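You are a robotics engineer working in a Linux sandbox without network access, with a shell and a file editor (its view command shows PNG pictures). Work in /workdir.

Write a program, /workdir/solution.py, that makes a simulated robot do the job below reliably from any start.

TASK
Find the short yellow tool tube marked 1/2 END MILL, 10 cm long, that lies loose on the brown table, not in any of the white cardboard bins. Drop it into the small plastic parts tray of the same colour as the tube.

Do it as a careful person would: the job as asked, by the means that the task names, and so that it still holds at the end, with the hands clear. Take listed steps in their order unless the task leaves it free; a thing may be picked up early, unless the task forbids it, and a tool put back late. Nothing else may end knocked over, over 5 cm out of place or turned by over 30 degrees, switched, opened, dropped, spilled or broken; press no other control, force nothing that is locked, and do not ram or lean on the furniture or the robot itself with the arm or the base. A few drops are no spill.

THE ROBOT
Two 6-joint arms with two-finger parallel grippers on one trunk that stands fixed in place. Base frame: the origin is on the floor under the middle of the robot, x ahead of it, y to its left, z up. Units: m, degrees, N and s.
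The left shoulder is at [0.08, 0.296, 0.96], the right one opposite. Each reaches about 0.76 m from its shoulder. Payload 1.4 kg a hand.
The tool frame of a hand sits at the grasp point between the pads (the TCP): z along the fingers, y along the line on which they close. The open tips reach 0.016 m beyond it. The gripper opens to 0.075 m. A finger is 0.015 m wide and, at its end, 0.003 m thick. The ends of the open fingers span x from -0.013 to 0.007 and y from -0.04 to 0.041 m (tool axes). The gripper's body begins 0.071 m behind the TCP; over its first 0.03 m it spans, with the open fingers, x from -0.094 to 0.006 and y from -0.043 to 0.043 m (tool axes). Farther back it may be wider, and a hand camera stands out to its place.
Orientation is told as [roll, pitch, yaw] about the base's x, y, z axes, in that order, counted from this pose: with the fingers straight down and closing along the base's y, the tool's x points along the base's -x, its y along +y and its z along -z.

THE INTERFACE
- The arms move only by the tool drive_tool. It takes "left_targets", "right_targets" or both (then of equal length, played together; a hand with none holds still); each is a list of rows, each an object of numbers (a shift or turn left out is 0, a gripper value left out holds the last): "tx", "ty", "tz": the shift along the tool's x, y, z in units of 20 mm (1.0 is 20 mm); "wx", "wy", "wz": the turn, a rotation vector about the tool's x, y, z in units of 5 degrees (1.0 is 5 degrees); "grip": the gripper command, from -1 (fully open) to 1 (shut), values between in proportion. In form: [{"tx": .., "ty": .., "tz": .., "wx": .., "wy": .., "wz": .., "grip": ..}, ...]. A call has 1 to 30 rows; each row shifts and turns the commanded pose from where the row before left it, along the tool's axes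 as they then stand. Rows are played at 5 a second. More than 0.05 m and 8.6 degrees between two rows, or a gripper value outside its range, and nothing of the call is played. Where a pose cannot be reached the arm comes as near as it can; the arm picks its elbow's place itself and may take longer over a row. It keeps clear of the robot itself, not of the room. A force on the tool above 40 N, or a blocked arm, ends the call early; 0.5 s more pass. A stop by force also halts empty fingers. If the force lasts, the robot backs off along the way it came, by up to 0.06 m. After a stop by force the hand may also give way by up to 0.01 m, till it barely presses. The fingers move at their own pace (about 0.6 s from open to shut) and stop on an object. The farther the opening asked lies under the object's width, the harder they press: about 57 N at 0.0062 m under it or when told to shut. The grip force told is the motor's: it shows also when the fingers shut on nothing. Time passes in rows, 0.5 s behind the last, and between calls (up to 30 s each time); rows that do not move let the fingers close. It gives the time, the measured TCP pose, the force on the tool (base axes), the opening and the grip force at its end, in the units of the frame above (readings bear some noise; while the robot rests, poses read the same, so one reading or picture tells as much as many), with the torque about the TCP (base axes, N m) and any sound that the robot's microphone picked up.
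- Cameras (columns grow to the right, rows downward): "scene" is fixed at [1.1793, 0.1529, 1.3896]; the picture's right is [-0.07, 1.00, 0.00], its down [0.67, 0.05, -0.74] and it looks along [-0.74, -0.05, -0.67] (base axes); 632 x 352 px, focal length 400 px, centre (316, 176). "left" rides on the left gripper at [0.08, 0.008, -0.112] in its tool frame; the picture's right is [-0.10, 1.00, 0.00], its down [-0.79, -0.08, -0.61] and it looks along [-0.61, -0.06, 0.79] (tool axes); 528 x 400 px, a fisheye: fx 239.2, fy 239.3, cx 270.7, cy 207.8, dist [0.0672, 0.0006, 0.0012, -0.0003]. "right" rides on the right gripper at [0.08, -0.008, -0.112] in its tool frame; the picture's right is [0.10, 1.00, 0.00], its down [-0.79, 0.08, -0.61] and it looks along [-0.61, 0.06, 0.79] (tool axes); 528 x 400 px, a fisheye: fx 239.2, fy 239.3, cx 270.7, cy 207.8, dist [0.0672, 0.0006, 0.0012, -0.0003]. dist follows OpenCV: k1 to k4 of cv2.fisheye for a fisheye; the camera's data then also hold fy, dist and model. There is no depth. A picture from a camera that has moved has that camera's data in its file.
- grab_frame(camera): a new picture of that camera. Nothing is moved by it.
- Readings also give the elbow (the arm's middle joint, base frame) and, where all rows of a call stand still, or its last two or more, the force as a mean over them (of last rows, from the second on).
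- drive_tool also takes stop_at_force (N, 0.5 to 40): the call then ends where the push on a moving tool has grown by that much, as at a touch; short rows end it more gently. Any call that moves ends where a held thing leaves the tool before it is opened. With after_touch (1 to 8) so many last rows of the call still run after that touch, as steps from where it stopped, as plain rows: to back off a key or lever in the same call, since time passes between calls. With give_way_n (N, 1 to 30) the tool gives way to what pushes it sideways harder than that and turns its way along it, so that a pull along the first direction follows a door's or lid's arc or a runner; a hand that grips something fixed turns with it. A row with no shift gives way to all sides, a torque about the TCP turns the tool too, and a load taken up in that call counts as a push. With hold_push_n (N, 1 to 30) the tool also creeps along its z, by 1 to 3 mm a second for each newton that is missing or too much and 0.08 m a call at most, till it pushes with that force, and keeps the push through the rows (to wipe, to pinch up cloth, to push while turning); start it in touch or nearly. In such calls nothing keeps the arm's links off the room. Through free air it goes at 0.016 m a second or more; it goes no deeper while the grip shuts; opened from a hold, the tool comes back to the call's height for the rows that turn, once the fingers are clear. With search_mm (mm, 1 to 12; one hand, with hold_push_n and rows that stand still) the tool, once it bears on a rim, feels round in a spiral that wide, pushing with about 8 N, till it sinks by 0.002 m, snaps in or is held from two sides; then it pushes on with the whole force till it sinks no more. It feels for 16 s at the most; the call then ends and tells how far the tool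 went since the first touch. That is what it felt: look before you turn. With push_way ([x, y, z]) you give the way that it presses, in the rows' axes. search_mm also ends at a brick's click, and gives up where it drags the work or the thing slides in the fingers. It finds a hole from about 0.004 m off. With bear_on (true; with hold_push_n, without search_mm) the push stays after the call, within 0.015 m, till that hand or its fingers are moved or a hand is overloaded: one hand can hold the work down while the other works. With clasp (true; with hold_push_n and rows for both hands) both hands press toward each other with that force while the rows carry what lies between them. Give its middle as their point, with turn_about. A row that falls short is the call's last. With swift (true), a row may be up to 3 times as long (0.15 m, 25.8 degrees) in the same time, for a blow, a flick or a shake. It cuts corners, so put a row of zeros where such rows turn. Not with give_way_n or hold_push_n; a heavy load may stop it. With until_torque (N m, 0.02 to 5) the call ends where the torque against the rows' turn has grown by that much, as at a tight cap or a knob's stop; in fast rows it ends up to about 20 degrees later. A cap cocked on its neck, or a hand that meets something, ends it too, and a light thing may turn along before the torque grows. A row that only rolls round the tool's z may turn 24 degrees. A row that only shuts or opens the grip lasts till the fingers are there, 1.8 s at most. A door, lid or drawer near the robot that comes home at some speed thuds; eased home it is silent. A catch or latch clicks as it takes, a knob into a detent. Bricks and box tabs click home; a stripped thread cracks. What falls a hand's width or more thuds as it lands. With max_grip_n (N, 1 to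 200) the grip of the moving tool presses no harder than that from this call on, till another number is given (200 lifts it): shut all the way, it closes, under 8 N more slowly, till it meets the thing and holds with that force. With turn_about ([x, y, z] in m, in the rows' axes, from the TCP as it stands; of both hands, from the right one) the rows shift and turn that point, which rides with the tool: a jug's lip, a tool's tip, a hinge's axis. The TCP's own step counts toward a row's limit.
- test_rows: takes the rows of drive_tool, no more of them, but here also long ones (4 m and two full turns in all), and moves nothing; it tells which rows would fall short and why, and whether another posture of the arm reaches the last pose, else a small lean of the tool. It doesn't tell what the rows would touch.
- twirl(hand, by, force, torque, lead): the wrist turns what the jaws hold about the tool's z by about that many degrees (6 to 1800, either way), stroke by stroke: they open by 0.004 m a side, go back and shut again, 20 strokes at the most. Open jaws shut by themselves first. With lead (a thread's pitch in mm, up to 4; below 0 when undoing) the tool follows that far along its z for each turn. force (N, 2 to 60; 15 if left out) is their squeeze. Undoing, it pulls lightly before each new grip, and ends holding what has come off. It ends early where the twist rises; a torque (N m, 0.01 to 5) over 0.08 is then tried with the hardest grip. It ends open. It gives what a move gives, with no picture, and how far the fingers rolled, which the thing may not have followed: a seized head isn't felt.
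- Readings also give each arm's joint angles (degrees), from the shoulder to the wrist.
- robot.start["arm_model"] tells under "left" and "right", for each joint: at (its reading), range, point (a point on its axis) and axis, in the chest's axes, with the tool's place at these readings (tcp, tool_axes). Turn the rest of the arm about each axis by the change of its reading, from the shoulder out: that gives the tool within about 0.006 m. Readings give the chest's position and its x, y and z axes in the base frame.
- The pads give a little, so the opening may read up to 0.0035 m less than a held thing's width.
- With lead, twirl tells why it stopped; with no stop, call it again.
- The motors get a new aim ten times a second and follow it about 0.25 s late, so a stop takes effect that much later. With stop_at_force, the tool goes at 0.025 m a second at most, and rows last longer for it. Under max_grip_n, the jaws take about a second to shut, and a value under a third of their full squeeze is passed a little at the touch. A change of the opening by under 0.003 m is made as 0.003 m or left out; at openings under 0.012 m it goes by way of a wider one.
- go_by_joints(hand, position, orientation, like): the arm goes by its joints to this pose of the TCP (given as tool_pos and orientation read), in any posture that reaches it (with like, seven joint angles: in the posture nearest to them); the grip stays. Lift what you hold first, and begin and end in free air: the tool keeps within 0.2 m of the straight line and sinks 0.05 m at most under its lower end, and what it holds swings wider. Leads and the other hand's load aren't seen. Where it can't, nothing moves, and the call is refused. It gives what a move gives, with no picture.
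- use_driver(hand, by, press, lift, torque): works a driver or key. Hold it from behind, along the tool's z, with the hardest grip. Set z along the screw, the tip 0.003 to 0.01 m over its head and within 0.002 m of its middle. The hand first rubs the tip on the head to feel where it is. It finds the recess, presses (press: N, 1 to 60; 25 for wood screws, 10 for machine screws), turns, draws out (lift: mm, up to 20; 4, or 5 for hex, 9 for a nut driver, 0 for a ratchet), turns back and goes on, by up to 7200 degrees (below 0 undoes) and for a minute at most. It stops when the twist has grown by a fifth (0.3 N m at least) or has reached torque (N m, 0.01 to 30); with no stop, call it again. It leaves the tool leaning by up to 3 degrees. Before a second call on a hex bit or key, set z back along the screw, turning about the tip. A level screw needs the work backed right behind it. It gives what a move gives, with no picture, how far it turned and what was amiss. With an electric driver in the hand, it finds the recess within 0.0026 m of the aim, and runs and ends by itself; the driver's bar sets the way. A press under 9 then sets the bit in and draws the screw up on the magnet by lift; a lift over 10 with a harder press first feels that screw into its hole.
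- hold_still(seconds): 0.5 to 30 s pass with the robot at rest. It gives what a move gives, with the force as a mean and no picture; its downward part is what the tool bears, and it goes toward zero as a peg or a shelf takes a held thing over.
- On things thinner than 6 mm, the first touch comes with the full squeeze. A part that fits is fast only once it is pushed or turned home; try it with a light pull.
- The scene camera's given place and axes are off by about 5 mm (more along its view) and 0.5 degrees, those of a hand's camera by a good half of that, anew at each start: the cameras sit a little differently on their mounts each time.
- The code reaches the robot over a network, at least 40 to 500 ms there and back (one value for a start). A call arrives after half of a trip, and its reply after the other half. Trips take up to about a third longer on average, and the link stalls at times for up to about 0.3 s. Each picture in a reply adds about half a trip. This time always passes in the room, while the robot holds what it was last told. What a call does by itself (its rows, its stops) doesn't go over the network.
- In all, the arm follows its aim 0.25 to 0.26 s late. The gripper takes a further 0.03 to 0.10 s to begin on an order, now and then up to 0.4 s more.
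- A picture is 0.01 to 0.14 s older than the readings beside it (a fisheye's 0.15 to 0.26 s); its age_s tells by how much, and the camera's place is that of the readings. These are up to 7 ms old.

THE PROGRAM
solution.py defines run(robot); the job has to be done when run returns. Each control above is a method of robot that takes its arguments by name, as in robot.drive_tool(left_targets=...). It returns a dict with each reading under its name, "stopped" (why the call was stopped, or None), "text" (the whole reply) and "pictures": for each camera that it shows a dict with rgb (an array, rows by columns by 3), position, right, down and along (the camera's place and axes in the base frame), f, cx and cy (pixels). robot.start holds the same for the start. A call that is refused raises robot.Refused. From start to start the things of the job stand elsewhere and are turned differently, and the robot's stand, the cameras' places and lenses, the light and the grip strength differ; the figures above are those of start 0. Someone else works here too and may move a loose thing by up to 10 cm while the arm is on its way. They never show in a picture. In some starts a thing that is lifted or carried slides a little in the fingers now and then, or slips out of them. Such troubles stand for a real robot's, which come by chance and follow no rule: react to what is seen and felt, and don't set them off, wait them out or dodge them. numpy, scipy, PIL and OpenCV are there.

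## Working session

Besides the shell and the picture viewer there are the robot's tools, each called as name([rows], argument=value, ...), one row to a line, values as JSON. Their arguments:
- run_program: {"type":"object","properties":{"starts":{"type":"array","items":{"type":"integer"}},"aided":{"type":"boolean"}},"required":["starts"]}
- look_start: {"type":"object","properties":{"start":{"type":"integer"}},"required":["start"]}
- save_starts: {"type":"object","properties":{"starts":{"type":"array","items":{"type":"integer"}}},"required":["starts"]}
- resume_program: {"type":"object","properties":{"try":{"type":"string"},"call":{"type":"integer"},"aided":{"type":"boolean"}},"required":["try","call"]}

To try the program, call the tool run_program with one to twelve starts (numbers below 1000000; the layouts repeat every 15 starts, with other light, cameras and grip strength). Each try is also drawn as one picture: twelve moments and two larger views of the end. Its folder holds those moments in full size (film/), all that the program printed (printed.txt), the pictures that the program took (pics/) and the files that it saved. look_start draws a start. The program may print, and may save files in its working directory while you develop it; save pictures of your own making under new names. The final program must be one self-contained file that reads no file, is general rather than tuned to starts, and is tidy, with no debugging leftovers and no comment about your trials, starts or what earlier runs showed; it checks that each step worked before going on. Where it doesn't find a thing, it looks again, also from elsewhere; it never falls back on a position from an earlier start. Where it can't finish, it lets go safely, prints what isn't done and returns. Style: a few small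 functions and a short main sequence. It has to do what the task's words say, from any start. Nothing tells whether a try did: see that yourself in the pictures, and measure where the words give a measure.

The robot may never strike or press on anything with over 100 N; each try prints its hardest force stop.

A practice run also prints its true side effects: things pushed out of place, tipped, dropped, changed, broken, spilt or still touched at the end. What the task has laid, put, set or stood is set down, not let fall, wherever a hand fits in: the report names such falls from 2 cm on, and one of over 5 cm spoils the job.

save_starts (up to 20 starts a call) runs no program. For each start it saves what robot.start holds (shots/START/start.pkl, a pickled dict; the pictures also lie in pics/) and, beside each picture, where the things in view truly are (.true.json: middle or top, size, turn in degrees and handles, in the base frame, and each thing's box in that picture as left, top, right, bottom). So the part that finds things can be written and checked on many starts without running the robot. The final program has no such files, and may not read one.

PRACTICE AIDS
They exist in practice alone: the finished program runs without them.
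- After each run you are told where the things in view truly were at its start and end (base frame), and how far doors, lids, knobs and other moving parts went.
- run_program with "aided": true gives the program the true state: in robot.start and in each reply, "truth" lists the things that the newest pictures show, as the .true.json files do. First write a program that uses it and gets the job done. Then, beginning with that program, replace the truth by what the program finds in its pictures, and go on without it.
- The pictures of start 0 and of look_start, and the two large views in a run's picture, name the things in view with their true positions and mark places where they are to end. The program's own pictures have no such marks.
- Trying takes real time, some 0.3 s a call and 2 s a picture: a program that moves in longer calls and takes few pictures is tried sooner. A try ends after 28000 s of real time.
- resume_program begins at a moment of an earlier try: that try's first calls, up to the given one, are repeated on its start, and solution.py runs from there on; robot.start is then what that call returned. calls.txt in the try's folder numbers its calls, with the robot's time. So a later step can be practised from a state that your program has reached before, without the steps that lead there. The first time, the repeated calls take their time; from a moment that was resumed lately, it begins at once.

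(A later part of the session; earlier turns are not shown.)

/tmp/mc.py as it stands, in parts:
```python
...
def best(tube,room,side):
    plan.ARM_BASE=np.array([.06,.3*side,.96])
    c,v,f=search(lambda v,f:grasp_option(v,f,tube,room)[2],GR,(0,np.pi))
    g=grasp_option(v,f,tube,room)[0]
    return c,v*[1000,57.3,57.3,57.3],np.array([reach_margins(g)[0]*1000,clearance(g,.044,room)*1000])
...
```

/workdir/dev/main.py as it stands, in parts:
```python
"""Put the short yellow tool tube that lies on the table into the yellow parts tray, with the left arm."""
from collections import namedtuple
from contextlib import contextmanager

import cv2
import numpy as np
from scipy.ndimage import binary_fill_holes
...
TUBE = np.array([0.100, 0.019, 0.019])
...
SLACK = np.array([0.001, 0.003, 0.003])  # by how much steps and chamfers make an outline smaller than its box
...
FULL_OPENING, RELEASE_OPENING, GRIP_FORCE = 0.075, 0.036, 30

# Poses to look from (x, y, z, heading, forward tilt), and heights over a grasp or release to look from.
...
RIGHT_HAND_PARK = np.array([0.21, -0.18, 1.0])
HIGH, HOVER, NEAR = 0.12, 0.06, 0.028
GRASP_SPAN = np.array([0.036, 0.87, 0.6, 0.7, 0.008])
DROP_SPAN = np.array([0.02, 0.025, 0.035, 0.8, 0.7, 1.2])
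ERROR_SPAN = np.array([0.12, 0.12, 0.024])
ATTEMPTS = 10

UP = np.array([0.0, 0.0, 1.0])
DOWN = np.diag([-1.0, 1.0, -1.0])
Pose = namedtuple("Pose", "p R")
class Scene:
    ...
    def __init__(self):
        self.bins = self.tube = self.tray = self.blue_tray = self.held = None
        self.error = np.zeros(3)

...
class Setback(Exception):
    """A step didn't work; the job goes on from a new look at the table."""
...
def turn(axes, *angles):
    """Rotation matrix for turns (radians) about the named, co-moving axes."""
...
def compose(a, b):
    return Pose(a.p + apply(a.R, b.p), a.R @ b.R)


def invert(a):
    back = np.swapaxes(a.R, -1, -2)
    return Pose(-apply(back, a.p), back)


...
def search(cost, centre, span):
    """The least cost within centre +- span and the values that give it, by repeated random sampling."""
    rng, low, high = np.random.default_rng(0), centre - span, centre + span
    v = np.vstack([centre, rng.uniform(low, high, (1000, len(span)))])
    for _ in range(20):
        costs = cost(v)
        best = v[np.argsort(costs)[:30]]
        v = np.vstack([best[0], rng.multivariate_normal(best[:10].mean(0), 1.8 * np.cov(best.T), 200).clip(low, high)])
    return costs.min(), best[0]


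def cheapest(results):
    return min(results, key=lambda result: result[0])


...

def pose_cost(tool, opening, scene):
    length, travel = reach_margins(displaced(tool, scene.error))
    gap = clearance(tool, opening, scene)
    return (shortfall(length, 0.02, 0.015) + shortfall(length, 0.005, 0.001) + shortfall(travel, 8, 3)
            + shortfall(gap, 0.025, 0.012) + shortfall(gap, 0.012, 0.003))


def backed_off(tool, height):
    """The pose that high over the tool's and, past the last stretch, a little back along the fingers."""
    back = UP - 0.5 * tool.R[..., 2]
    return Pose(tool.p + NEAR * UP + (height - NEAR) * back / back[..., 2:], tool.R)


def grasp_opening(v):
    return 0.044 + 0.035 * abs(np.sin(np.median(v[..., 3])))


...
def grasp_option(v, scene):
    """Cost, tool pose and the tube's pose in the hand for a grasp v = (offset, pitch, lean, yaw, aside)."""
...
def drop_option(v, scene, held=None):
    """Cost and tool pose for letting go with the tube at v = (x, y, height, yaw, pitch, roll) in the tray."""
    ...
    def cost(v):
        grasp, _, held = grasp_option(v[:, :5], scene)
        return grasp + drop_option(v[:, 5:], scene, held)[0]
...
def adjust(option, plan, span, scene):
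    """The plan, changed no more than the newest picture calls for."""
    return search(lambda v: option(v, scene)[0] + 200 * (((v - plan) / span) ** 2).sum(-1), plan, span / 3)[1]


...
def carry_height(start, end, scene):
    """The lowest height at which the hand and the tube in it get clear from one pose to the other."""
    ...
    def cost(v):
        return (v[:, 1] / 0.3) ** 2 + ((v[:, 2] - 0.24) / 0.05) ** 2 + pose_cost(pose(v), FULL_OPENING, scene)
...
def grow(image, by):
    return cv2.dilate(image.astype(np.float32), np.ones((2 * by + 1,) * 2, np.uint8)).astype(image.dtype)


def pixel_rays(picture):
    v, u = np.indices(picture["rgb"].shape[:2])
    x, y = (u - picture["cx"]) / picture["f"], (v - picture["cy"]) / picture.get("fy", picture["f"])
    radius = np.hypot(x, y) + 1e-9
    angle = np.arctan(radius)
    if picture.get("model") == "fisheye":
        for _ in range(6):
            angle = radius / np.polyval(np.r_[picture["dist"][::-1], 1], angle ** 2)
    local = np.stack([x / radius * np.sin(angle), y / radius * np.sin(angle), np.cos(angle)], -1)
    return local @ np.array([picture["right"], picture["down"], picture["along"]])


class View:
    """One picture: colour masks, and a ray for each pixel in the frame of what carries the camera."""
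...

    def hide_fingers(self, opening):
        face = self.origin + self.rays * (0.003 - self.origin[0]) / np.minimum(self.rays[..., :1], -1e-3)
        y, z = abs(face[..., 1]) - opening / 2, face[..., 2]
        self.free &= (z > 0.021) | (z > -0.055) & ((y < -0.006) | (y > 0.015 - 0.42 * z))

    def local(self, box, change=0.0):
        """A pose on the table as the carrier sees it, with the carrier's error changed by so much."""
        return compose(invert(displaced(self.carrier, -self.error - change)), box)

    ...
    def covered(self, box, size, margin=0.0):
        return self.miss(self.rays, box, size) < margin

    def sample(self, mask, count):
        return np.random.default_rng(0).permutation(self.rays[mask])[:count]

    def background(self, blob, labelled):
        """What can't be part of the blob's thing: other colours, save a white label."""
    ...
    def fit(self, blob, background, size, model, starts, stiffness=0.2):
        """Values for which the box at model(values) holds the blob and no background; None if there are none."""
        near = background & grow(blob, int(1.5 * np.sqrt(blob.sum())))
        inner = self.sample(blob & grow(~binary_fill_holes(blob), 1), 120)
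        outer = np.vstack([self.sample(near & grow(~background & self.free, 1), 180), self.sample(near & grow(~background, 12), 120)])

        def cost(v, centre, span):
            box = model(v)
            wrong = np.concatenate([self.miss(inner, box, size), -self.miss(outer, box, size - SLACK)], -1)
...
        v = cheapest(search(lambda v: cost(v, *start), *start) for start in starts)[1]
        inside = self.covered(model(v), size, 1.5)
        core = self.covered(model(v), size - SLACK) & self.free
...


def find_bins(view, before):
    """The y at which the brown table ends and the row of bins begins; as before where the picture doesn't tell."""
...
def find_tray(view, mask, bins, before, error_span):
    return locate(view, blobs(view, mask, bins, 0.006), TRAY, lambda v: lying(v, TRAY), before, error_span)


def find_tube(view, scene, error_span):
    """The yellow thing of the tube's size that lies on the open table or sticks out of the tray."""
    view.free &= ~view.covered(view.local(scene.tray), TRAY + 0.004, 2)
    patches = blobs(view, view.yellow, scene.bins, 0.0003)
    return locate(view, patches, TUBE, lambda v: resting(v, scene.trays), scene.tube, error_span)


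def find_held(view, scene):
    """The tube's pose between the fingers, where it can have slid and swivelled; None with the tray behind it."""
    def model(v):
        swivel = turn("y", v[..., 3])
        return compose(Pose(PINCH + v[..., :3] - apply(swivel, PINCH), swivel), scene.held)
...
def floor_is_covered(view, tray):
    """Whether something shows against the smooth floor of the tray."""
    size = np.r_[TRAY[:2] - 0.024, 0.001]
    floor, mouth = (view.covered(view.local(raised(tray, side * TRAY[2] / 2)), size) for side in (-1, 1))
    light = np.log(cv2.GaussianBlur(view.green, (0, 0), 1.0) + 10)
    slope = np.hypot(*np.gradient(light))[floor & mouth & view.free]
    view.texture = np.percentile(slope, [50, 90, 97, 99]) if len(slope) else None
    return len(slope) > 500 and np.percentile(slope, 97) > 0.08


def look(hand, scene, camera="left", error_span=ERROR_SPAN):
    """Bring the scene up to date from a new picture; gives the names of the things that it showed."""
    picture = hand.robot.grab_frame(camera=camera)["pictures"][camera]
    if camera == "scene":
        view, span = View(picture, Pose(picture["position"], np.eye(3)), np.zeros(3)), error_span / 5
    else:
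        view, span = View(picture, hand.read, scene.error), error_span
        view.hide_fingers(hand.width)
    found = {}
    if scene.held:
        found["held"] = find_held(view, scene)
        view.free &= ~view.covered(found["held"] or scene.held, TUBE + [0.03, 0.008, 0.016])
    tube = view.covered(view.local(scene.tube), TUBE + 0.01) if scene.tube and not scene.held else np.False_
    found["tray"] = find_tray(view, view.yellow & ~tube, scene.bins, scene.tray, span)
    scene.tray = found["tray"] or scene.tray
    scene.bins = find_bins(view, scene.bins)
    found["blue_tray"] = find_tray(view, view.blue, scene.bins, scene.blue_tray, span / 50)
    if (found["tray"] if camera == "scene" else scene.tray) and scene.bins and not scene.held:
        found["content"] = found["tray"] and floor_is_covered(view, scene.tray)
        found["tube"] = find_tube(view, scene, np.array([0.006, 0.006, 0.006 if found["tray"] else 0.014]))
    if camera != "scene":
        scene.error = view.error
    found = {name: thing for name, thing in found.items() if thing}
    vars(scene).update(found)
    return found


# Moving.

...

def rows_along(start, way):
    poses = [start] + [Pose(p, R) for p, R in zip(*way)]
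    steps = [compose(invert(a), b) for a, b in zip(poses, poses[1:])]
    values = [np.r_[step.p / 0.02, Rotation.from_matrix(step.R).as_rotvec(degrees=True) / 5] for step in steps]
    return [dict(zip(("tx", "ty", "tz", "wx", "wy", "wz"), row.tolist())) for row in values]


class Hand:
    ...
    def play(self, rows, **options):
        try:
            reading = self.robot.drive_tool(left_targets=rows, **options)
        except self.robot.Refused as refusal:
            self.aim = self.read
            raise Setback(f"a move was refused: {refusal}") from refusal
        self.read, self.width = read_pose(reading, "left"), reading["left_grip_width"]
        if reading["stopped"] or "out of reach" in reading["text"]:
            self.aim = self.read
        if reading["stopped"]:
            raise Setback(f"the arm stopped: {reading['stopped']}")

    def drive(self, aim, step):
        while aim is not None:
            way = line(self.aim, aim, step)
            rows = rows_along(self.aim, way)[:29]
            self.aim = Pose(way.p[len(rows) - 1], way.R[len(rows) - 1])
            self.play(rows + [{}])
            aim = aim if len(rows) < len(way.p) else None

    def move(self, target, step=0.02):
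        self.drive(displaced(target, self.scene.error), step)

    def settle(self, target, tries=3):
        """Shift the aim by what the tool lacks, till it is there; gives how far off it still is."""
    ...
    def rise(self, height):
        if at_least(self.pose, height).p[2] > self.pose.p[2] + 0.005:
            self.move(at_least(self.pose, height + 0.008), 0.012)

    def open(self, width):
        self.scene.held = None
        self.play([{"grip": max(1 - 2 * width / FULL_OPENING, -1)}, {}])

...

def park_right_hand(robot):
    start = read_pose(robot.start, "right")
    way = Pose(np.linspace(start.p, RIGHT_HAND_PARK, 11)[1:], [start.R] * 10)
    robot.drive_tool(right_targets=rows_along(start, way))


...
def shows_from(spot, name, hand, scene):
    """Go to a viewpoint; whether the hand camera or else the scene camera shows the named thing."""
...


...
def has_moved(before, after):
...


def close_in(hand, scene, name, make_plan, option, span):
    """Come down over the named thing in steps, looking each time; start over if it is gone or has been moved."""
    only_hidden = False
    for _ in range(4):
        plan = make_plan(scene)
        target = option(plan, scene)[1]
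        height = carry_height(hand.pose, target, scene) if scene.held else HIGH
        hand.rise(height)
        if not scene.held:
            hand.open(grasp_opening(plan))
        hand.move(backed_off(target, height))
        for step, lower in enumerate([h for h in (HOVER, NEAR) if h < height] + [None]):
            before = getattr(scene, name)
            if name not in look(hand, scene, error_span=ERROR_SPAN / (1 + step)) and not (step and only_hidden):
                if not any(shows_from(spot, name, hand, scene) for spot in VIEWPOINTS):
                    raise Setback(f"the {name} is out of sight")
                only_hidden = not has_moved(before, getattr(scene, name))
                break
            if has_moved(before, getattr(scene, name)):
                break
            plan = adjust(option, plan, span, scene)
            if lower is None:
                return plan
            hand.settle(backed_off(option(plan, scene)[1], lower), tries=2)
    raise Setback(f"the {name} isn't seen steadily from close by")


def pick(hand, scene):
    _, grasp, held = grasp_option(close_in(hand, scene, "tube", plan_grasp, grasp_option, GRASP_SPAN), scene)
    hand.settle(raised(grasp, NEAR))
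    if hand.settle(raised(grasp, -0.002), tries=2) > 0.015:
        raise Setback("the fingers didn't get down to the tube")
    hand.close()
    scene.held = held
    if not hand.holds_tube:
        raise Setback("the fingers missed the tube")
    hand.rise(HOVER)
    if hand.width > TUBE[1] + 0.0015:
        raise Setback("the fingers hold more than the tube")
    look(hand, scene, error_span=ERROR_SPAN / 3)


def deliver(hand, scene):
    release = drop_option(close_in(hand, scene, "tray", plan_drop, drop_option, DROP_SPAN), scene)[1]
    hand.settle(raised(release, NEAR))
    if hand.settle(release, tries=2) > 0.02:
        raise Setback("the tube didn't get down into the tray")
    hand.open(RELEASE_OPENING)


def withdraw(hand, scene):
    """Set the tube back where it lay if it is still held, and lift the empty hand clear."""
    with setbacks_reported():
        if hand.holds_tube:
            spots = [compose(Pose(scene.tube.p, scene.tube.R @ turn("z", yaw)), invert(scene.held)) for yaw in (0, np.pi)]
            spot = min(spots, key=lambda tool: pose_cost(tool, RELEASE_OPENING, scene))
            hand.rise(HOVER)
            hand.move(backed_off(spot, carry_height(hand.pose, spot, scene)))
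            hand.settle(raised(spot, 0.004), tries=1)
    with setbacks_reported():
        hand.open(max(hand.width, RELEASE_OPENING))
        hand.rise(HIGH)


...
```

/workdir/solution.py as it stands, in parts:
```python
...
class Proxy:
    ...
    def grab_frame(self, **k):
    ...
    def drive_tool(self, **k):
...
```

```bash
cd /workdir && python - <<'E'
p='dev/main.py';s=open(p).read()
def rep(a,b):
    global s
    assert s.count(a)==1,(s.count(a),a)
    s=s.replace(a,b)
rep('''    view.texture = np.percentile(slope, [50, 90, 97, 99]) if len(slope) else None
''','')
rep("np.percentile(slope, 97) > 0.08","np.percentile(slope, 97) > 0.07")
rep('''"""Put the short yellow tool tube that lies on the table into the yellow parts tray, with the left arm."""''',
'''"""Put the short yellow tool tube that lies on the table into the yellow parts tray, with the left arm.

Tube and trays are found by fitting boxes of their size to coloured patches in the pictures. The hand comes
down in steps and looks at each, so that it follows a thing that is moved. After every release, and after
any setback, a survey of the table tells whether the job is done or has to be taken up again.
"""''')
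rep('''# Poses to look from (x, y, z, heading, forward tilt), and heights over a grasp or release to look from.
VIEWPOINTS = [(0.34, 0.14, 1.0, -0.42, 0.68), (0.44, 0.02, 0.96, -0.45, 0.5), (0.52, 0.14, 0.95, -0.4, 0.6)]
RIGHT_HAND_PARK = np.array([0.21, -0.18, 1.0])
HIGH, HOVER, NEAR = 0.12, 0.06, 0.028
GRASP_SPAN = np.array([0.036, 0.87, 0.6, 0.7, 0.008])
DROP_SPAN = np.array([0.02, 0.025, 0.035, 0.8, 0.7, 1.2])
ERROR_SPAN = np.array([0.12, 0.12, 0.024])
ATTEMPTS = 10
''','''# Poses to look from (x, y, z, heading, forward tilt), and heights over a grasp or release to look from.
VIEWPOINTS = [(0.34, 0.14, 1.0, -0.42, 0.68), (0.44, 0.02, 0.96, -0.45, 0.5), (0.52, 0.14, 0.95, -0.4, 0.6)]
HIGH, HOVER, NEAR = 0.12, 0.06, 0.028
RIGHT_HAND_PARK = np.array([0.21, -0.18, 1.0])
ATTEMPTS = 10

# How far the searches range (m, radians): over grasps, over releases and over the error of the hand's readings.
GRASP_SPAN = np.array([0.036, 0.87, 0.6, 0.7, 0.008])
DROP_SPAN = np.array([0.02, 0.025, 0.035, 0.8, 0.7, 1.2])
ERROR_SPAN = np.array([0.12, 0.12, 0.024])
''')
rep('''        v = np.vstack([best[0], rng.multivariate_normal(best[:10].mean(0), 1.8 * np.cov(best.T), 200).clip(low, high)])
''','''        fresh = rng.multivariate_normal(best[:10].mean(0), 1.8 * np.cov(best.T), 200)
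        v = np.vstack([best[0], fresh.clip(low, high)])
''')
rep('''        outer = np.vstack([self.sample(near & grow(~background & self.free, 1), 180), self.sample(near & grow(~background, 12), 120)])
''','''        outer = np.vstack([self.sample(near & grow(~background & self.free, 1), 180),
                           self.sample(near & grow(~background, 12), 120)])
''')
rep('''            return np.log1p(np.clip(wrong + 0.3, 0, 6) ** 2).sum(-1) / 120 + stiffness * (((v - centre) / span) ** 2).sum(-1)
        v = cheapest(search(lambda v: cost(v, *start), *start) for start in starts)[1]
        inside = self.covered(model(v), size, 1.5)
        core = self.covered(model(v), size - SLACK) & self.free
        return v if core.any() and inside[blob].mean() > (0.85 if size is TUBE else 0.7) and background[core].mean() < 0.12 else None
''','''            misfit = np.log1p(np.clip(wrong + 0.3, 0, 6) ** 2).sum(-1) / 120
            return misfit + stiffness * (((v - centre) / span) ** 2).sum(-1)

        v = cheapest(search(lambda v: cost(v, *start), *start) for start in starts)[1]
        holds_blob = self.covered(model(v), size, 1.5)[blob].mean() > (0.85 if size is TUBE else 0.7)
        core = self.covered(model(v), size - SLACK) & self.free
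        return v if holds_blob and core.any() and background[core].mean() < 0.12 else None
''')
rep('''    def hide_fingers(self, opening):
''','''    def hide_fingers(self, opening):
        """Leave out the pixels in which the hand camera sees its own fingers."""
''')
rep('''def pixel_rays(picture):
''','''def pixel_rays(picture):
    """The direction in which each pixel looks, in the base frame."""
''')
rep('''def pose_cost(tool, opening, scene):
''','''def pose_cost(tool, opening, scene):
    """Grows as a pose comes near the end of the arm's reach or near the surroundings."""
''')
rep('''def grasp_opening(v):
''','''def grasp_opening(v):
    """The fingers open wider for a grasp that is skew to the tube."""
''')
i=s.index("def look(hand");j=s.index("# Moving.")
s=s[:i]+'''def take_view(hand, scene, camera):
    picture = hand.robot.grab_frame(camera=camera)["pictures"][camera]
    if camera == "scene":
        return View(picture, Pose(picture["position"], np.eye(3)), np.zeros(3))
    view = View(picture, hand.read, scene.error)
    view.hide_fingers(hand.width)
    return view


def look(hand, scene, camera="left", error_span=ERROR_SPAN):
    """Bring the scene up to date from a new picture; gives the things that it showed, by name."""
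    view, found = take_view(hand, scene, camera), {}
    span = error_span if camera == "left" else error_span / 5
    yellow = view.yellow
    if scene.held:
        found["held"] = find_held(view, scene)
        view.free &= ~view.covered(found["held"] or scene.held, TUBE + [0.03, 0.008, 0.016])
    elif scene.tube:
        yellow = yellow & ~view.covered(view.local(scene.tube), TUBE + 0.01)
    found["tray"] = find_tray(view, yellow, scene.bins, scene.tray, span)
    scene.tray = found["tray"] or scene.tray
    scene.bins = find_bins(view, scene.bins)
    found["blue_tray"] = find_tray(view, view.blue, scene.bins, scene.blue_tray, span / 50)
    if (scene.tray if camera == "left" else found["tray"]) and scene.bins and not scene.held:
        found["content"] = found["tray"] and floor_is_covered(view, scene.tray)
        found["tube"] = find_tube(view, scene, [0.006, 0.006, 0.006 if found["tray"] else 0.014])
    if camera == "left":
        scene.error = view.error
    found = {name: thing for name, thing in found.items() if thing}
    vars(scene).update(found)
    return found


'''+s[j:]
rep("self.bins = self.tube = self.tray = self.blue_tray = self.held = None","self.bins = self.tube = self.tray = self.blue_tray = self.held = self.content = None")
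rep('''def rows_along(start, way):
''','''def rows_along(start, way):
    """The rows for drive_tool that lead from the start through a batch of poses."""
''')
rep('''    def drive(self, aim, step):
''','''    def drive(self, aim, step):
        """Take the commanded pose to the aim, in rows of this length and as many calls as that needs."""
''')
rep('''def park_right_hand(robot):
''','''def park_right_hand(robot):
    """Draw the idle hand back, out of the left arm's way."""
''')
rep('''    robot.drive_tool(right_targets=rows_along(start, way))
''','''    stopped = robot.drive_tool(right_targets=rows_along(start, way))["stopped"]
    if stopped:
        print(f"The right hand stays where it is: {stopped}.")
''')
rep('''raise Setback(f"the arm stopped: {reading['stopped']}")''','''raise Setback(reading["stopped"])''')
i=s.index("def close_in(");j=s.index("def pick(")
s=s[:i]+'''def find_again(name, hand, scene):
    """Look for the named thing from the viewpoints; whether it has been moved."""
    before = getattr(scene, name)
    if not any(shows_from(spot, name, hand, scene) for spot in VIEWPOINTS):
        raise Setback(f"the {name} is out of sight")
    return has_moved(before, getattr(scene, name))


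def go_over(target, opening, hand, scene):
    """Bring the hand over a target at a safe height; gives the heights that remain to be looked from."""
    height = carry_height(hand.pose, target, scene) if scene.held else HIGH
    hand.rise(height)
    if opening:
        hand.open(opening)
    hand.move(backed_off(target, height))
    return [lower for lower in (HOVER, NEAR) if lower < height]


def close_in(name, make_plan, option, span, hand, scene):
    """Come down over the named thing in steps, looking at each; start over if it is gone or has been moved."""
    only_hidden = False
    for _ in range(4):
        plan = make_plan(scene)
        heights = go_over(option(plan, scene)[1], None if scene.held else grasp_opening(plan), hand, scene)
        for step, lower in enumerate(heights + [None]):
            before = getattr(scene, name)
            if name not in look(hand, scene, error_span=ERROR_SPAN / (1 + step)) and not (step and only_hidden):
                only_hidden = not find_again(name, hand, scene)
                break
            if has_moved(before, getattr(scene, name)):
                break
            plan = adjust(option, plan, span, scene)
            if lower is None:
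                return option(plan, scene)[1:]
            hand.settle(backed_off(option(plan, scene)[1], lower), tries=2)
    raise Setback(f"the {name} isn't seen steadily from close by")


'''+s[j:]
rep('''    _, grasp, held = grasp_option(close_in(hand, scene, "tube", plan_grasp, grasp_option, GRASP_SPAN), scene)
''','''    """Grasp the tube, lift it and see how it sits in the fingers."""
    grasp, held = close_in("tube", plan_grasp, grasp_option, GRASP_SPAN, hand, scene)
''')
rep('''    release = drop_option(close_in(hand, scene, "tray", plan_drop, drop_option, DROP_SPAN), scene)[1]
''','''    """Carry the tube to the tray and let it go just over the floor."""
    release = close_in("tray", plan_drop, drop_option, DROP_SPAN, hand, scene)[0]
''')
rep('''            spots = [compose(Pose(scene.tube.p, scene.tube.R @ turn("z", yaw)), invert(scene.held)) for yaw in (0, np.pi)]
            spot = min(spots, key=lambda tool: pose_cost(tool, RELEASE_OPENING, scene))
            hand.rise(HOVER)
            hand.move(backed_off(spot, carry_height(hand.pose, spot, scene)))
''','''            tubes = [Pose(scene.tube.p, scene.tube.R @ turn("z", yaw)) for yaw in (0, np.pi)]
            spot = min((compose(tube, invert(scene.held)) for tube in tubes),
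                       key=lambda tool: pose_cost(tool, RELEASE_OPENING, scene))
            go_over(spot, None, hand, scene)
''')
open(p,'w').write(s)
E
awk 'length>120{print FILENAME": "FNR": "length}' dev/main.py; wc -l dev/main.py; python -m pyflakes dev/main.py 2>&1 | head; cp dev/main.py solution.py; sed -n '/^def find_again/,$p' solution.py | tail -62
```

```text
761 dev/main.py
python3.13: No module named pyflakes
            plan = adjust(option, plan, span, scene)
            if lower is None:
                return option(plan, scene)[1:]
            hand.settle(backed_off(option(plan, scene)[1], lower), tries=2)
    raise Setback(f"the {name} isn't seen steadily from close by")


def pick(hand, scene):
    """Grasp the tube, lift it and see how it sits in the fingers."""
    grasp, held = close_in("tube", plan_grasp, grasp_option, GRASP_SPAN, hand, scene)
    hand.settle(raised(grasp, NEAR))
    if hand.settle(raised(grasp, -0.002), tries=2) > 0.015:
        raise Setback("the fingers didn't get down to the tube")
    hand.close()
    scene.held = held
    if not hand.holds_tube:
        raise Setback("the fingers missed the tube")
    hand.rise(HOVER)
    if hand.width > TUBE[1] + 0.0015:
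        raise Setback("the fingers hold more than the tube")
    look(hand, scene, error_span=ERROR_SPAN / 3)


def deliver(hand, scene):
    """Carry the tube to the tray and let it go just over the floor."""
    release = close_in("tray", plan_drop, drop_option, DROP_SPAN, hand, scene)[0]
    hand.settle(raised(release, NEAR))
    if hand.settle(release, tries=2) > 0.02:
        raise Setback("the tube didn't get down into the tray")
    hand.open(RELEASE_OPENING)


def withdraw(hand, scene):
    """Set the tube back where it lay if it is still held, and lift the empty hand clear."""
    with setbacks_reported():
        if hand.holds_tube:
            tubes = [Pose(scene.tube.p, scene.tube.R @ turn("z", yaw)) for yaw in (0, np.pi)]
            spot = min((compose(tube, invert(scene.held)) for tube in tubes),
                       key=lambda tool: pose_cost(tool, RELEASE_OPENING, scene))
            go_over(spot, None, hand, scene)
            hand.settle(raised(spot, 0.004), tries=1)
    with setbacks_reported():
        hand.open(max(hand.width, RELEASE_OPENING))
        hand.rise(HIGH)


def run(robot):
    scene = Scene()
    hand = Hand(robot, scene)
    park_right_hand(robot)
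    where = survey(hand, scene)
    for _ in range(ATTEMPTS):
        if where != "table":
            break
        with setbacks_reported():
            pick(hand, scene)
            deliver(hand, scene)
        withdraw(hand, scene)
        where = survey(hand, scene)
    print({"tray": "Done: the tube lies in the yellow tray.",
           "table": "Not done: the tube still lies outside the yellow tray.",
           None: "Not done: the tube or the yellow tray is nowhere to be seen."}[where])
```

run_program(starts=[100,101,102,103,104,105,106,107,108,109], aided=false)

```text
start 100: the program ran to its end; ended at 56 s after 32 calls; force stops 0; side effects: none; picture: runs/016_start100/film.png
truly, at the start (base frame, m): tool tube middle [0.666, 0.172, 0.749], turned 16.0 degrees; parts tray middle [0.698, -0.032, 0.755], turned 94.0 degrees; tool tube middle [0.483, 0.427, 0.753], turned -177.0 degrees; tool tube middle [0.57, 0.32, 0.756], turned 3.0 degrees; drill bit middle [0.545, 0.363, 0.748], turned -176.0 degrees; lot bin middle [0.541, 0.404, 0.838], turned -90.0 degrees; drill bit middle [0.57, 0.463, 0.747], turned -176.0 degrees; tool tube middle [0.573, 0.496, 0.756], turned 0.0 degrees; tool tube middle [0.477, 0.565, 0.759], turned -4.0 degrees; tool tube middle [0.481, 0.614, 0.753], turned 7.0 degrees; horizontal mill narrow cabinet door middle [0.516, -0.239, 1.363], turned to 0.0 degrees (shut 0.0, open 110.0)
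truly, at the end (base frame, m): tool tube middle [0.695, -0.039, 0.752], turned -81.0 degrees; parts tray middle [0.698, -0.032, 0.755], turned 94.0 degrees; flange nut middle [0.84, -0.002, 0.751], turned -50.0 degrees; flange nut middle [0.84, 0.038, 0.751], turned -70.0 degrees; flange nut middle [0.84, 0.078, 0.751], turned -90.0 degrees; parts tray middle [0.86, 0.038, 0.755], turned -90.0 degrees; flange nut middle [0.88, -0.002, 0.751], turned 10.0 degrees; flange nut middle [0.88, 0.038, 0.751], turned -10.0 degrees; flange nut middle [0.88, 0.078, 0.751], turned -30.0 degrees; tool tube middle [0.57, 0.32, 0.756], turned 3.0 degrees; drill bit middle [0.545, 0.363, 0.748], turned -176.0 degrees; lot bin middle [0.541, 0.404, 0.838], turned -90.0 degrees; small carton middle [0.837, 0.348, 0.76], turned 38.0 degrees
truly, parts that move: horizontal mill narrow cabinet door turns from 0 (shut) to 110 (open) degrees: 0 at the start, 0 to 0 on the way, 0 at the end
Done: the tube lies in the yellow tray.

start 101: the program ran to its end; ended at 53 s after 31 calls; force stops 0; side effects: none; picture: runs/016_start101/film.png
truly, at the start (base frame, m): tool tube middle [0.528, 0.16, 0.749], turned -168.0 degrees; parts tray middle [0.573, -0.038, 0.755], turned -41.0 degrees; tool tube middle [0.583, 0.377, 0.753], turned -177.0 degrees; drill bit middle [0.646, 0.312, 0.748], turned -176.0 degrees; tool tube middle [0.67, 0.27, 0.756], turned 3.0 degrees; lot bin middle [0.641, 0.353, 0.838], turned -90.0 degrees; drill bit middle [0.67, 0.413, 0.747], turned -176.0 degrees; tool tube middle [0.577, 0.515, 0.759], turned -4.0 degrees
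truly, at the end (base frame, m): tool tube middle [0.571, -0.046, 0.752], turned 141.0 degrees; parts tray middle [0.573, -0.038, 0.755], turned -41.0 degrees; tool tube middle [0.67, 0.27, 0.756], turned 3.0 degrees; flange nut middle [0.853, -0.01, 0.751], turned -50.0 degrees; flange nut middle [0.853, 0.03, 0.751], turned -70.0 degrees; flange nut middle [0.853, 0.07, 0.751], turned -90.0 degrees; drill bit middle [0.646, 0.312, 0.748], turned -176.0 degrees; parts tray middle [0.873, 0.03, 0.755], turned -90.0 degrees; flange nut middle [0.893, -0.01, 0.751], turned 10.0 degrees; flange nut middle [0.893, 0.03, 0.751], turned -10.0 degrees; flange nut middle [0.893, 0.07, 0.751], turned -30.0 degrees; lot bin middle [0.641, 0.353, 0.838], turned -90.0 degrees; tool tube middle [0.583, 0.377, 0.753], turned -177.0 degrees
Done: the tube lies in the yellow tray.

start 102: the program ran to its end; ended at 51 s after 32 calls; force stops 0; side effects: none; picture: runs/016_start102/film.png
truly, at the start (base frame, m): tool tube middle [0.62, 0.056, 0.749], turned -162.0 degrees; parts tray middle [0.655, -0.095, 0.755], turned 9.0 degrees; tool tube middle [0.533, 0.377, 0.753], turned -177.0 degrees; tool tube middle [0.62, 0.27, 0.756], turned 3.0 degrees; drill bit middle [0.596, 0.312, 0.748], turned -176.0 degrees; lot bin middle [0.591, 0.353, 0.838], turned -90.0 degrees
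truly, at the end (base frame, m): tool tube middle [0.658, -0.098, 0.752], turned 177.0 degrees; parts tray middle [0.655, -0.095, 0.755], turned 9.0 degrees; flange nut middle [0.811, -0.01, 0.751], turned -50.0 degrees; flange nut middle [0.811, 0.03, 0.751], turned -70.0 degrees; flange nut middle [0.811, 0.07, 0.751], turned -90.0 degrees; parts tray middle [0.831, 0.03, 0.755], turned -90.0 degrees; flange nut middle [0.851, -0.01, 0.751], turned 10.0 degrees; flange nut middle [0.851, 0.03, 0.751], turned -10.0 degrees; flange nut middle [0.851, 0.07, 0.751], turned -30.0 degrees; tool tube middle [0.62, 0.27, 0.756], turned 3.0 degrees; drill bit middle [0.596, 0.312, 0.748], turned -176.0 degrees; lot bin middle [0.591, 0.353, 0.838], turned -90.0 degrees; tool tube middle [0.533, 0.377, 0.753], turned -177.0 degrees
Done: the tube lies in the yellow tray.

start 103: the program ran to its end; ended at 55 s after 31 calls; force stops 0; side effects: none; picture: runs/016_start103/film.png
truly, at the start (base frame, m): tool tube middle [0.447, 0.107, 0.749], turned -105.0 degrees; parts tray middle [0.507, -0.047, 0.755], turned -69.0 degrees; tool tube middle [0.483, 0.377, 0.753], turned -177.0 degrees; tool tube middle [0.57, 0.27, 0.756], turned 3.0 degrees; drill bit middle [0.546, 0.312, 0.748], turned -176.0 degrees; lot bin middle [0.541, 0.353, 0.838], turned -90.0 degrees; drill bit middle [0.57, 0.413, 0.747], turned -176.0 degrees; flange nut middle [0.703, -0.01, 0.751], turned -50.0 degrees
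truly, at the end (base frame, m): tool tube middle [0.507, -0.049, 0.752], turned 105.0 degrees; parts tray middle [0.507, -0.047, 0.755], turned -69.0 degrees; flange nut middle [0.703, -0.01, 0.751], turned -50.0 degrees; flange nut middle [0.703, 0.03, 0.751], turned -70.0 degrees; flange nut middle [0.703, 0.07, 0.751], turned -90.0 degrees; parts tray middle [0.723, 0.03, 0.755], turned -90.0 degrees; flange nut middle [0.743, -0.01, 0.751], turned 10.0 degrees; flange nut middle [0.743, 0.03, 0.751], turned -10.0 degrees; flange nut middle [0.743, 0.07, 0.751], turned -30.0 degrees; tool tube middle [0.57, 0.27, 0.756], turned 3.0 degrees; drill bit middle [0.546, 0.312, 0.748], turned -176.0 degrees; lot bin middle [0.541, 0.353, 0.838], turned -90.0 degrees; tool tube middle [0.483, 0.377, 0.753], turned -177.0 degrees
Done: the tube lies in the yellow tray.

start 104: the program ran to its end; ended at 55 s after 33 calls; force stops 0; side effects: none; picture: runs/016_start104/film.png
truly, at the start (base frame, m): tool tube middle [0.54, 0.091, 0.749], turned -119.0 degrees; parts tray middle [0.634, -0.071, 0.755], turned -161.0 degrees; tool tube middle [0.583, 0.377, 0.753], turned -177.0 degrees; tool tube middle [0.67, 0.27, 0.756], turned 3.0 degrees; lot bin middle [0.641, 0.353, 0.838], turned -90.0 degrees; tool tube middle [0.577, 0.515, 0.759], turned -4.0 degrees; drill bit middle [0.67, 0.413, 0.747], turned -176.0 degrees
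truly, at the end (base frame, m): tool tube middle [0.644, -0.062, 0.752], turned -174.0 degrees; parts tray middle [0.634, -0.071, 0.755], turned -161.0 degrees; flange nut middle [0.762, -0.01, 0.751], turned -50.0 degrees; flange nut middle [0.762, 0.03, 0.751], turned -70.0 degrees; flange nut middle [0.762, 0.07, 0.751], turned -90.0 degrees; parts tray middle [0.782, 0.03, 0.755], turned -90.0 degrees; flange nut middle [0.802, -0.01, 0.751], turned 10.0 degrees; flange nut middle [0.802, 0.03, 0.751], turned -10.0 degrees; flange nut middle [0.802, 0.07, 0.751], turned -30.0 degrees; lot bin middle [0.641, 0.353, 0.838], turned -90.0 degrees; tool tube middle [0.583, 0.377, 0.753], turned -177.0 degrees
Done: the tube lies in the yellow tray.

start 105: the program ran to its end; ended at 57 s after 33 calls; force stops 0; side effects: none; picture: runs/016_start105/film.png
truly, at the start (base frame, m): tool tube middle [0.513, 0.188, 0.749], turned -18.0 degrees; parts tray middle [0.762, 0.06, 0.755], turned 150.0 degrees; tool tube middle [0.533, 0.427, 0.753], turned -177.0 degrees; drill bit middle [0.596, 0.362, 0.748], turned -176.0 degrees; tool tube middle [0.62, 0.32, 0.756], turned 3.0 degrees; lot bin middle [0.591, 0.403, 0.838], turned -90.0 degrees
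truly, at the end (base frame, m): tool tube middle [0.75, 0.052, 0.752], turned -28.0 degrees; parts tray middle [0.762, 0.06, 0.755], turned 150.0 degrees; flange nut middle [0.89, 0.09, 0.751], turned -50.0 degrees; tool tube middle [0.62, 0.32, 0.756], turned 3.0 degrees; flange nut middle [0.89, 0.13, 0.751], turned -70.0 degrees; flange nut middle [0.89, 0.17, 0.751], turned -90.0 degrees; parts tray middle [0.91, 0.13, 0.755], turned -90.0 degrees; flange nut middle [0.93, 0.09, 0.751], turned 10.0 degrees; flange nut middle [0.93, 0.13, 0.751], turned -10.0 degrees; flange nut middle [0.93, 0.17, 0.751], turned -30.0 degrees; drill bit middle [0.596, 0.362, 0.748], turned -176.0 degrees; lot bin middle [0.591, 0.403, 0.838], turned -90.0 degrees; small carton middle [0.887, 0.348, 0.76], turned 38.0 degrees; tool tube middle [0.533, 0.427, 0.753], turned -177.0 degrees; drill bit middle [0.62, 0.463, 0.747], turned -176.0 degrees; tool tube middle [0.623, 0.496, 0.756], turned 0.0 degrees
truly, parts that move: horizontal mill emergency stop slides from 0 (shut) to 8 (open) mm: 0 at the start, 0 to 0 on the way, 0 at the end
Done: the tube lies in the yellow tray.

start 106: the program ran to its end; ended at 66 s after 36 calls; force stops 0; side effects: none; picture: runs/016_start106/film.png
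truly, at the start (base frame, m): tool tube middle [0.628, 0.175, 0.749], turned -12.0 degrees; parts tray middle [0.574, -0.045, 0.755], turned -116.0 degrees; tool tube middle [0.533, 0.377, 0.753], turned -177.0 degrees; drill bit middle [0.596, 0.312, 0.748], turned -176.0 degrees; tool tube middle [0.62, 0.27, 0.756], turned 3.0 degrees; lot bin middle [0.591, 0.353, 0.838], turned -90.0 degrees; drill bit middle [0.62, 0.413, 0.747], turned -176.0 degrees; tool tube middle [0.527, 0.515, 0.759], turned -4.0 degrees; tool tube middle [0.623, 0.446, 0.756], turned 0.0 degrees
truly, at the end (base frame, m): tool tube middle [0.568, -0.046, 0.752], turned -112.0 degrees; parts tray middle [0.574, -0.045, 0.755], turned -116.0 degrees; tool tube middle [0.62, 0.27, 0.756], turned 3.0 degrees; flange nut middle [0.846, 0.03, 0.751], turned -70.0 degrees; flange nut middle [0.846, 0.07, 0.751], turned -90.0 degrees; drill bit middle [0.596, 0.312, 0.748], turned -176.0 degrees; parts tray middle [0.866, 0.03, 0.755], turned -90.0 degrees; flange nut middle [0.886, -0.01, 0.751], turned 10.0 degrees; flange nut middle [0.886, 0.03, 0.751], turned -10.0 degrees; flange nut middle [0.886, 0.07, 0.751], turned -30.0 degrees; lot bin middle [0.591, 0.353, 0.838], turned -90.0 degrees; tool tube middle [0.533, 0.377, 0.753], turned -177.0 degrees
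Done: the tube lies in the yellow tray.

start 107: the program ran to its end; ended at 55 s after 34 calls; force stops 0; side effects: none; picture: runs/016_start107/film.png
truly, at the start (base frame, m): tool tube middle [0.715, 0.161, 0.749], turned -20.0 degrees; parts tray middle [0.593, -0.061, 0.755], turned -151.0 degrees; tool tube middle [0.533, 0.377, 0.753], turned -177.0 degrees; drill bit middle [0.596, 0.312, 0.748], turned -176.0 degrees; tool tube middle [0.62, 0.27, 0.756], turned 3.0 degrees; lot bin middle [0.591, 0.353, 0.838], turned -90.0 degrees
truly, at the end (base frame, m): tool tube middle [0.585, -0.068, 0.752], turned 21.0 degrees; parts tray middle [0.593, -0.061, 0.755], turned -151.0 degrees; tool tube middle [0.62, 0.27, 0.756], turned 3.0 degrees; flange nut middle [0.849, 0.03, 0.751], turned -70.0 degrees; flange nut middle [0.849, 0.07, 0.751], turned -90.0 degrees; parts tray middle [0.869, 0.03, 0.755], turned -90.0 degrees; drill bit middle [0.596, 0.312, 0.748], turned -176.0 degrees; flange nut middle [0.889, -0.01, 0.751], turned 10.0 degrees; flange nut middle [0.889, 0.03, 0.751], turned -10.0 degrees; flange nut middle [0.889, 0.07, 0.751], turned -30.0 degrees; lot bin middle [0.591, 0.353, 0.838], turned -90.0 degrees; tool tube middle [0.533, 0.377, 0.753], turned -177.0 degrees
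truly, parts that move: horizontal mill emergency stop slides from 0 (shut) to 8 (open) mm: 0 at the start, 0 to 0 on the way, 0 at the end
Done: the tube lies in the yellow tray.

start 108: the program ran to its end; ended at 60 s after 39 calls; force stops 0; side effects: none; picture: runs/016_start108/film.png
truly, at the start (base frame, m): tool tube middle [0.536, 0.11, 0.749], turned -45.0 degrees; parts tray middle [0.653, -0.106, 0.755], turned -3.0 degrees; tool tube middle [0.533, 0.377, 0.753], turned -177.0 degrees; tool tube middle [0.62, 0.27, 0.756], turned 3.0 degrees; drill bit middle [0.596, 0.312, 0.748], turned -176.0 degrees; lot bin middle [0.591, 0.353, 0.838], turned -90.0 degrees
truly, at the end (base frame, m): tool tube middle [0.644, -0.109, 0.752], turned -20.0 degrees; parts tray middle [0.653, -0.106, 0.755], turned -3.0 degrees; flange nut middle [0.834, -0.01, 0.751], turned -50.0 degrees; flange nut middle [0.834, 0.03, 0.751], turned -70.0 degrees; flange nut middle [0.834, 0.07, 0.751], turned -90.0 degrees; parts tray middle [0.854, 0.03, 0.755], turned -90.0 degrees; flange nut middle [0.874, -0.01, 0.751], turned 10.0 degrees; flange nut middle [0.874, 0.03, 0.751], turned -10.0 degrees; flange nut middle [0.874, 0.07, 0.751], turned -30.0 degrees; tool tube middle [0.62, 0.27, 0.756], turned 3.0 degrees; drill bit middle [0.596, 0.312, 0.748], turned -176.0 degrees; lot bin middle [0.591, 0.353, 0.838], turned -90.0 degrees; tool tube middle [0.533, 0.377, 0.753], turned -177.0 degrees
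truly, parts that move: horizontal mill emergency stop slides from 0 (shut) to 8 (open) mm: 0 at the start, 0 to 0 on the way, 0 at the end
Done: the tube lies in the yellow tray.

start 109: the program ran to its end; ended at 96 s after 50 calls; force stops 0; side effects: none; picture: runs/016_start109/film.png
truly, at the start (base frame, m): tool tube middle [0.426, 0.128, 0.749], turned 25.0 degrees; parts tray middle [0.467, -0.04, 0.755], turned 98.0 degrees; tool tube middle [0.57, 0.32, 0.756], turned 3.0 degrees; drill bit middle [0.546, 0.362, 0.748], turned -176.0 degrees; tool tube middle [0.483, 0.427, 0.753], turned -177.0 degrees; lot bin middle [0.541, 0.403, 0.838], turned -90.0 degrees
truly, at the end (base frame, m): tool tube middle [0.466, -0.038, 0.752], turned -85.0 degrees; parts tray middle [0.467, -0.04, 0.755], turned 98.0 degrees; flange nut middle [0.699, 0.04, 0.751], turned -50.0 degrees; flange nut middle [0.699, 0.08, 0.751], turned -70.0 degrees; flange nut middle [0.699, 0.12, 0.751], turned -90.0 degrees; parts tray middle [0.719, 0.08, 0.755], turned -90.0 degrees; flange nut middle [0.739, 0.04, 0.751], turned 10.0 degrees; flange nut middle [0.739, 0.08, 0.751], turned -10.0 degrees; flange nut middle [0.739, 0.12, 0.751], turned -30.0 degrees
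Setback: stopped in row 6 (left hand): the held thing left the tool; the commanded pose is now the measured one.
Done: the tube lies in the yellow tray.
```

```bash
cd /workdir && cmp dev/main.py solution.py && echo same && wc -l solution.py && ls runs | tail -15 && cat runs/016_start109/printed.txt && cat runs/016_start109/calls.txt | cut -c1-170
```

```text
same
761 solution.py
015_start50
015_start57
015_start61
015_start66
015_start69
016_start100
016_start101
016_start102
016_start103
016_start104
016_start105
016_start106
016_start107
016_start108
016_start109
Setback: stopped in row 6 (left hand): the held thing left the tool; the commanded pose is now the measured one.
Done: the tube lies in the yellow tray.
1 2.7 s drive_tool
2 5.8 s drive_tool
3 6.2 s grab_frame
4 9.3 s drive_tool
5 12.8 s drive_tool
6 13.2 s grab_frame
7 16.7 s drive_tool
8 18.0 s drive_tool
9 18.3 s grab_frame
10 20.9 s drive_tool
11 22.2 s drive_tool
12 22.6 s grab_frame
13 24.5 s drive_tool
14 26.3 s drive_tool
15 29.2 s drive_tool
16 31.7 s drive_tool
17 33.2 s drive_tool
18 35.9 s drive_tool
19 39.5 s drive_tool
20 39.9 s grab_frame
21 42.7 s drive_tool
22 46.3 s drive_tool
23 46.7 s grab_frame
24 50.1 s drive_tool
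25 51.4 s drive_tool
26 51.8 s grab_frame
27 54.1 s drive_tool
28 54.5 s grab_frame
29 56.3 s drive_tool
30 58.1 s drive_tool
31 60.6 s drive_tool
32 63.0 s drive_tool
33 63.4 s grab_frame
34 68.6 s drive_tool
35 69.0 s grab_frame
36 71.7 s drive_tool
37 73.0 s drive_tool
38 73.3 s grab_frame
39 75.0 s drive_tool
40 76.3 s drive_tool
41 78.2 s drive_tool
42 79.7 s drive_tool
43 81.2 s drive_tool
44 82.4 s drive_tool
45 85.5 s drive_tool
46 89.5 s drive_tool
47 89.9 s grab_frame
48 90.8 s grab_frame
49 95.0 s drive_tool
50 95.4 s grab_frame
```

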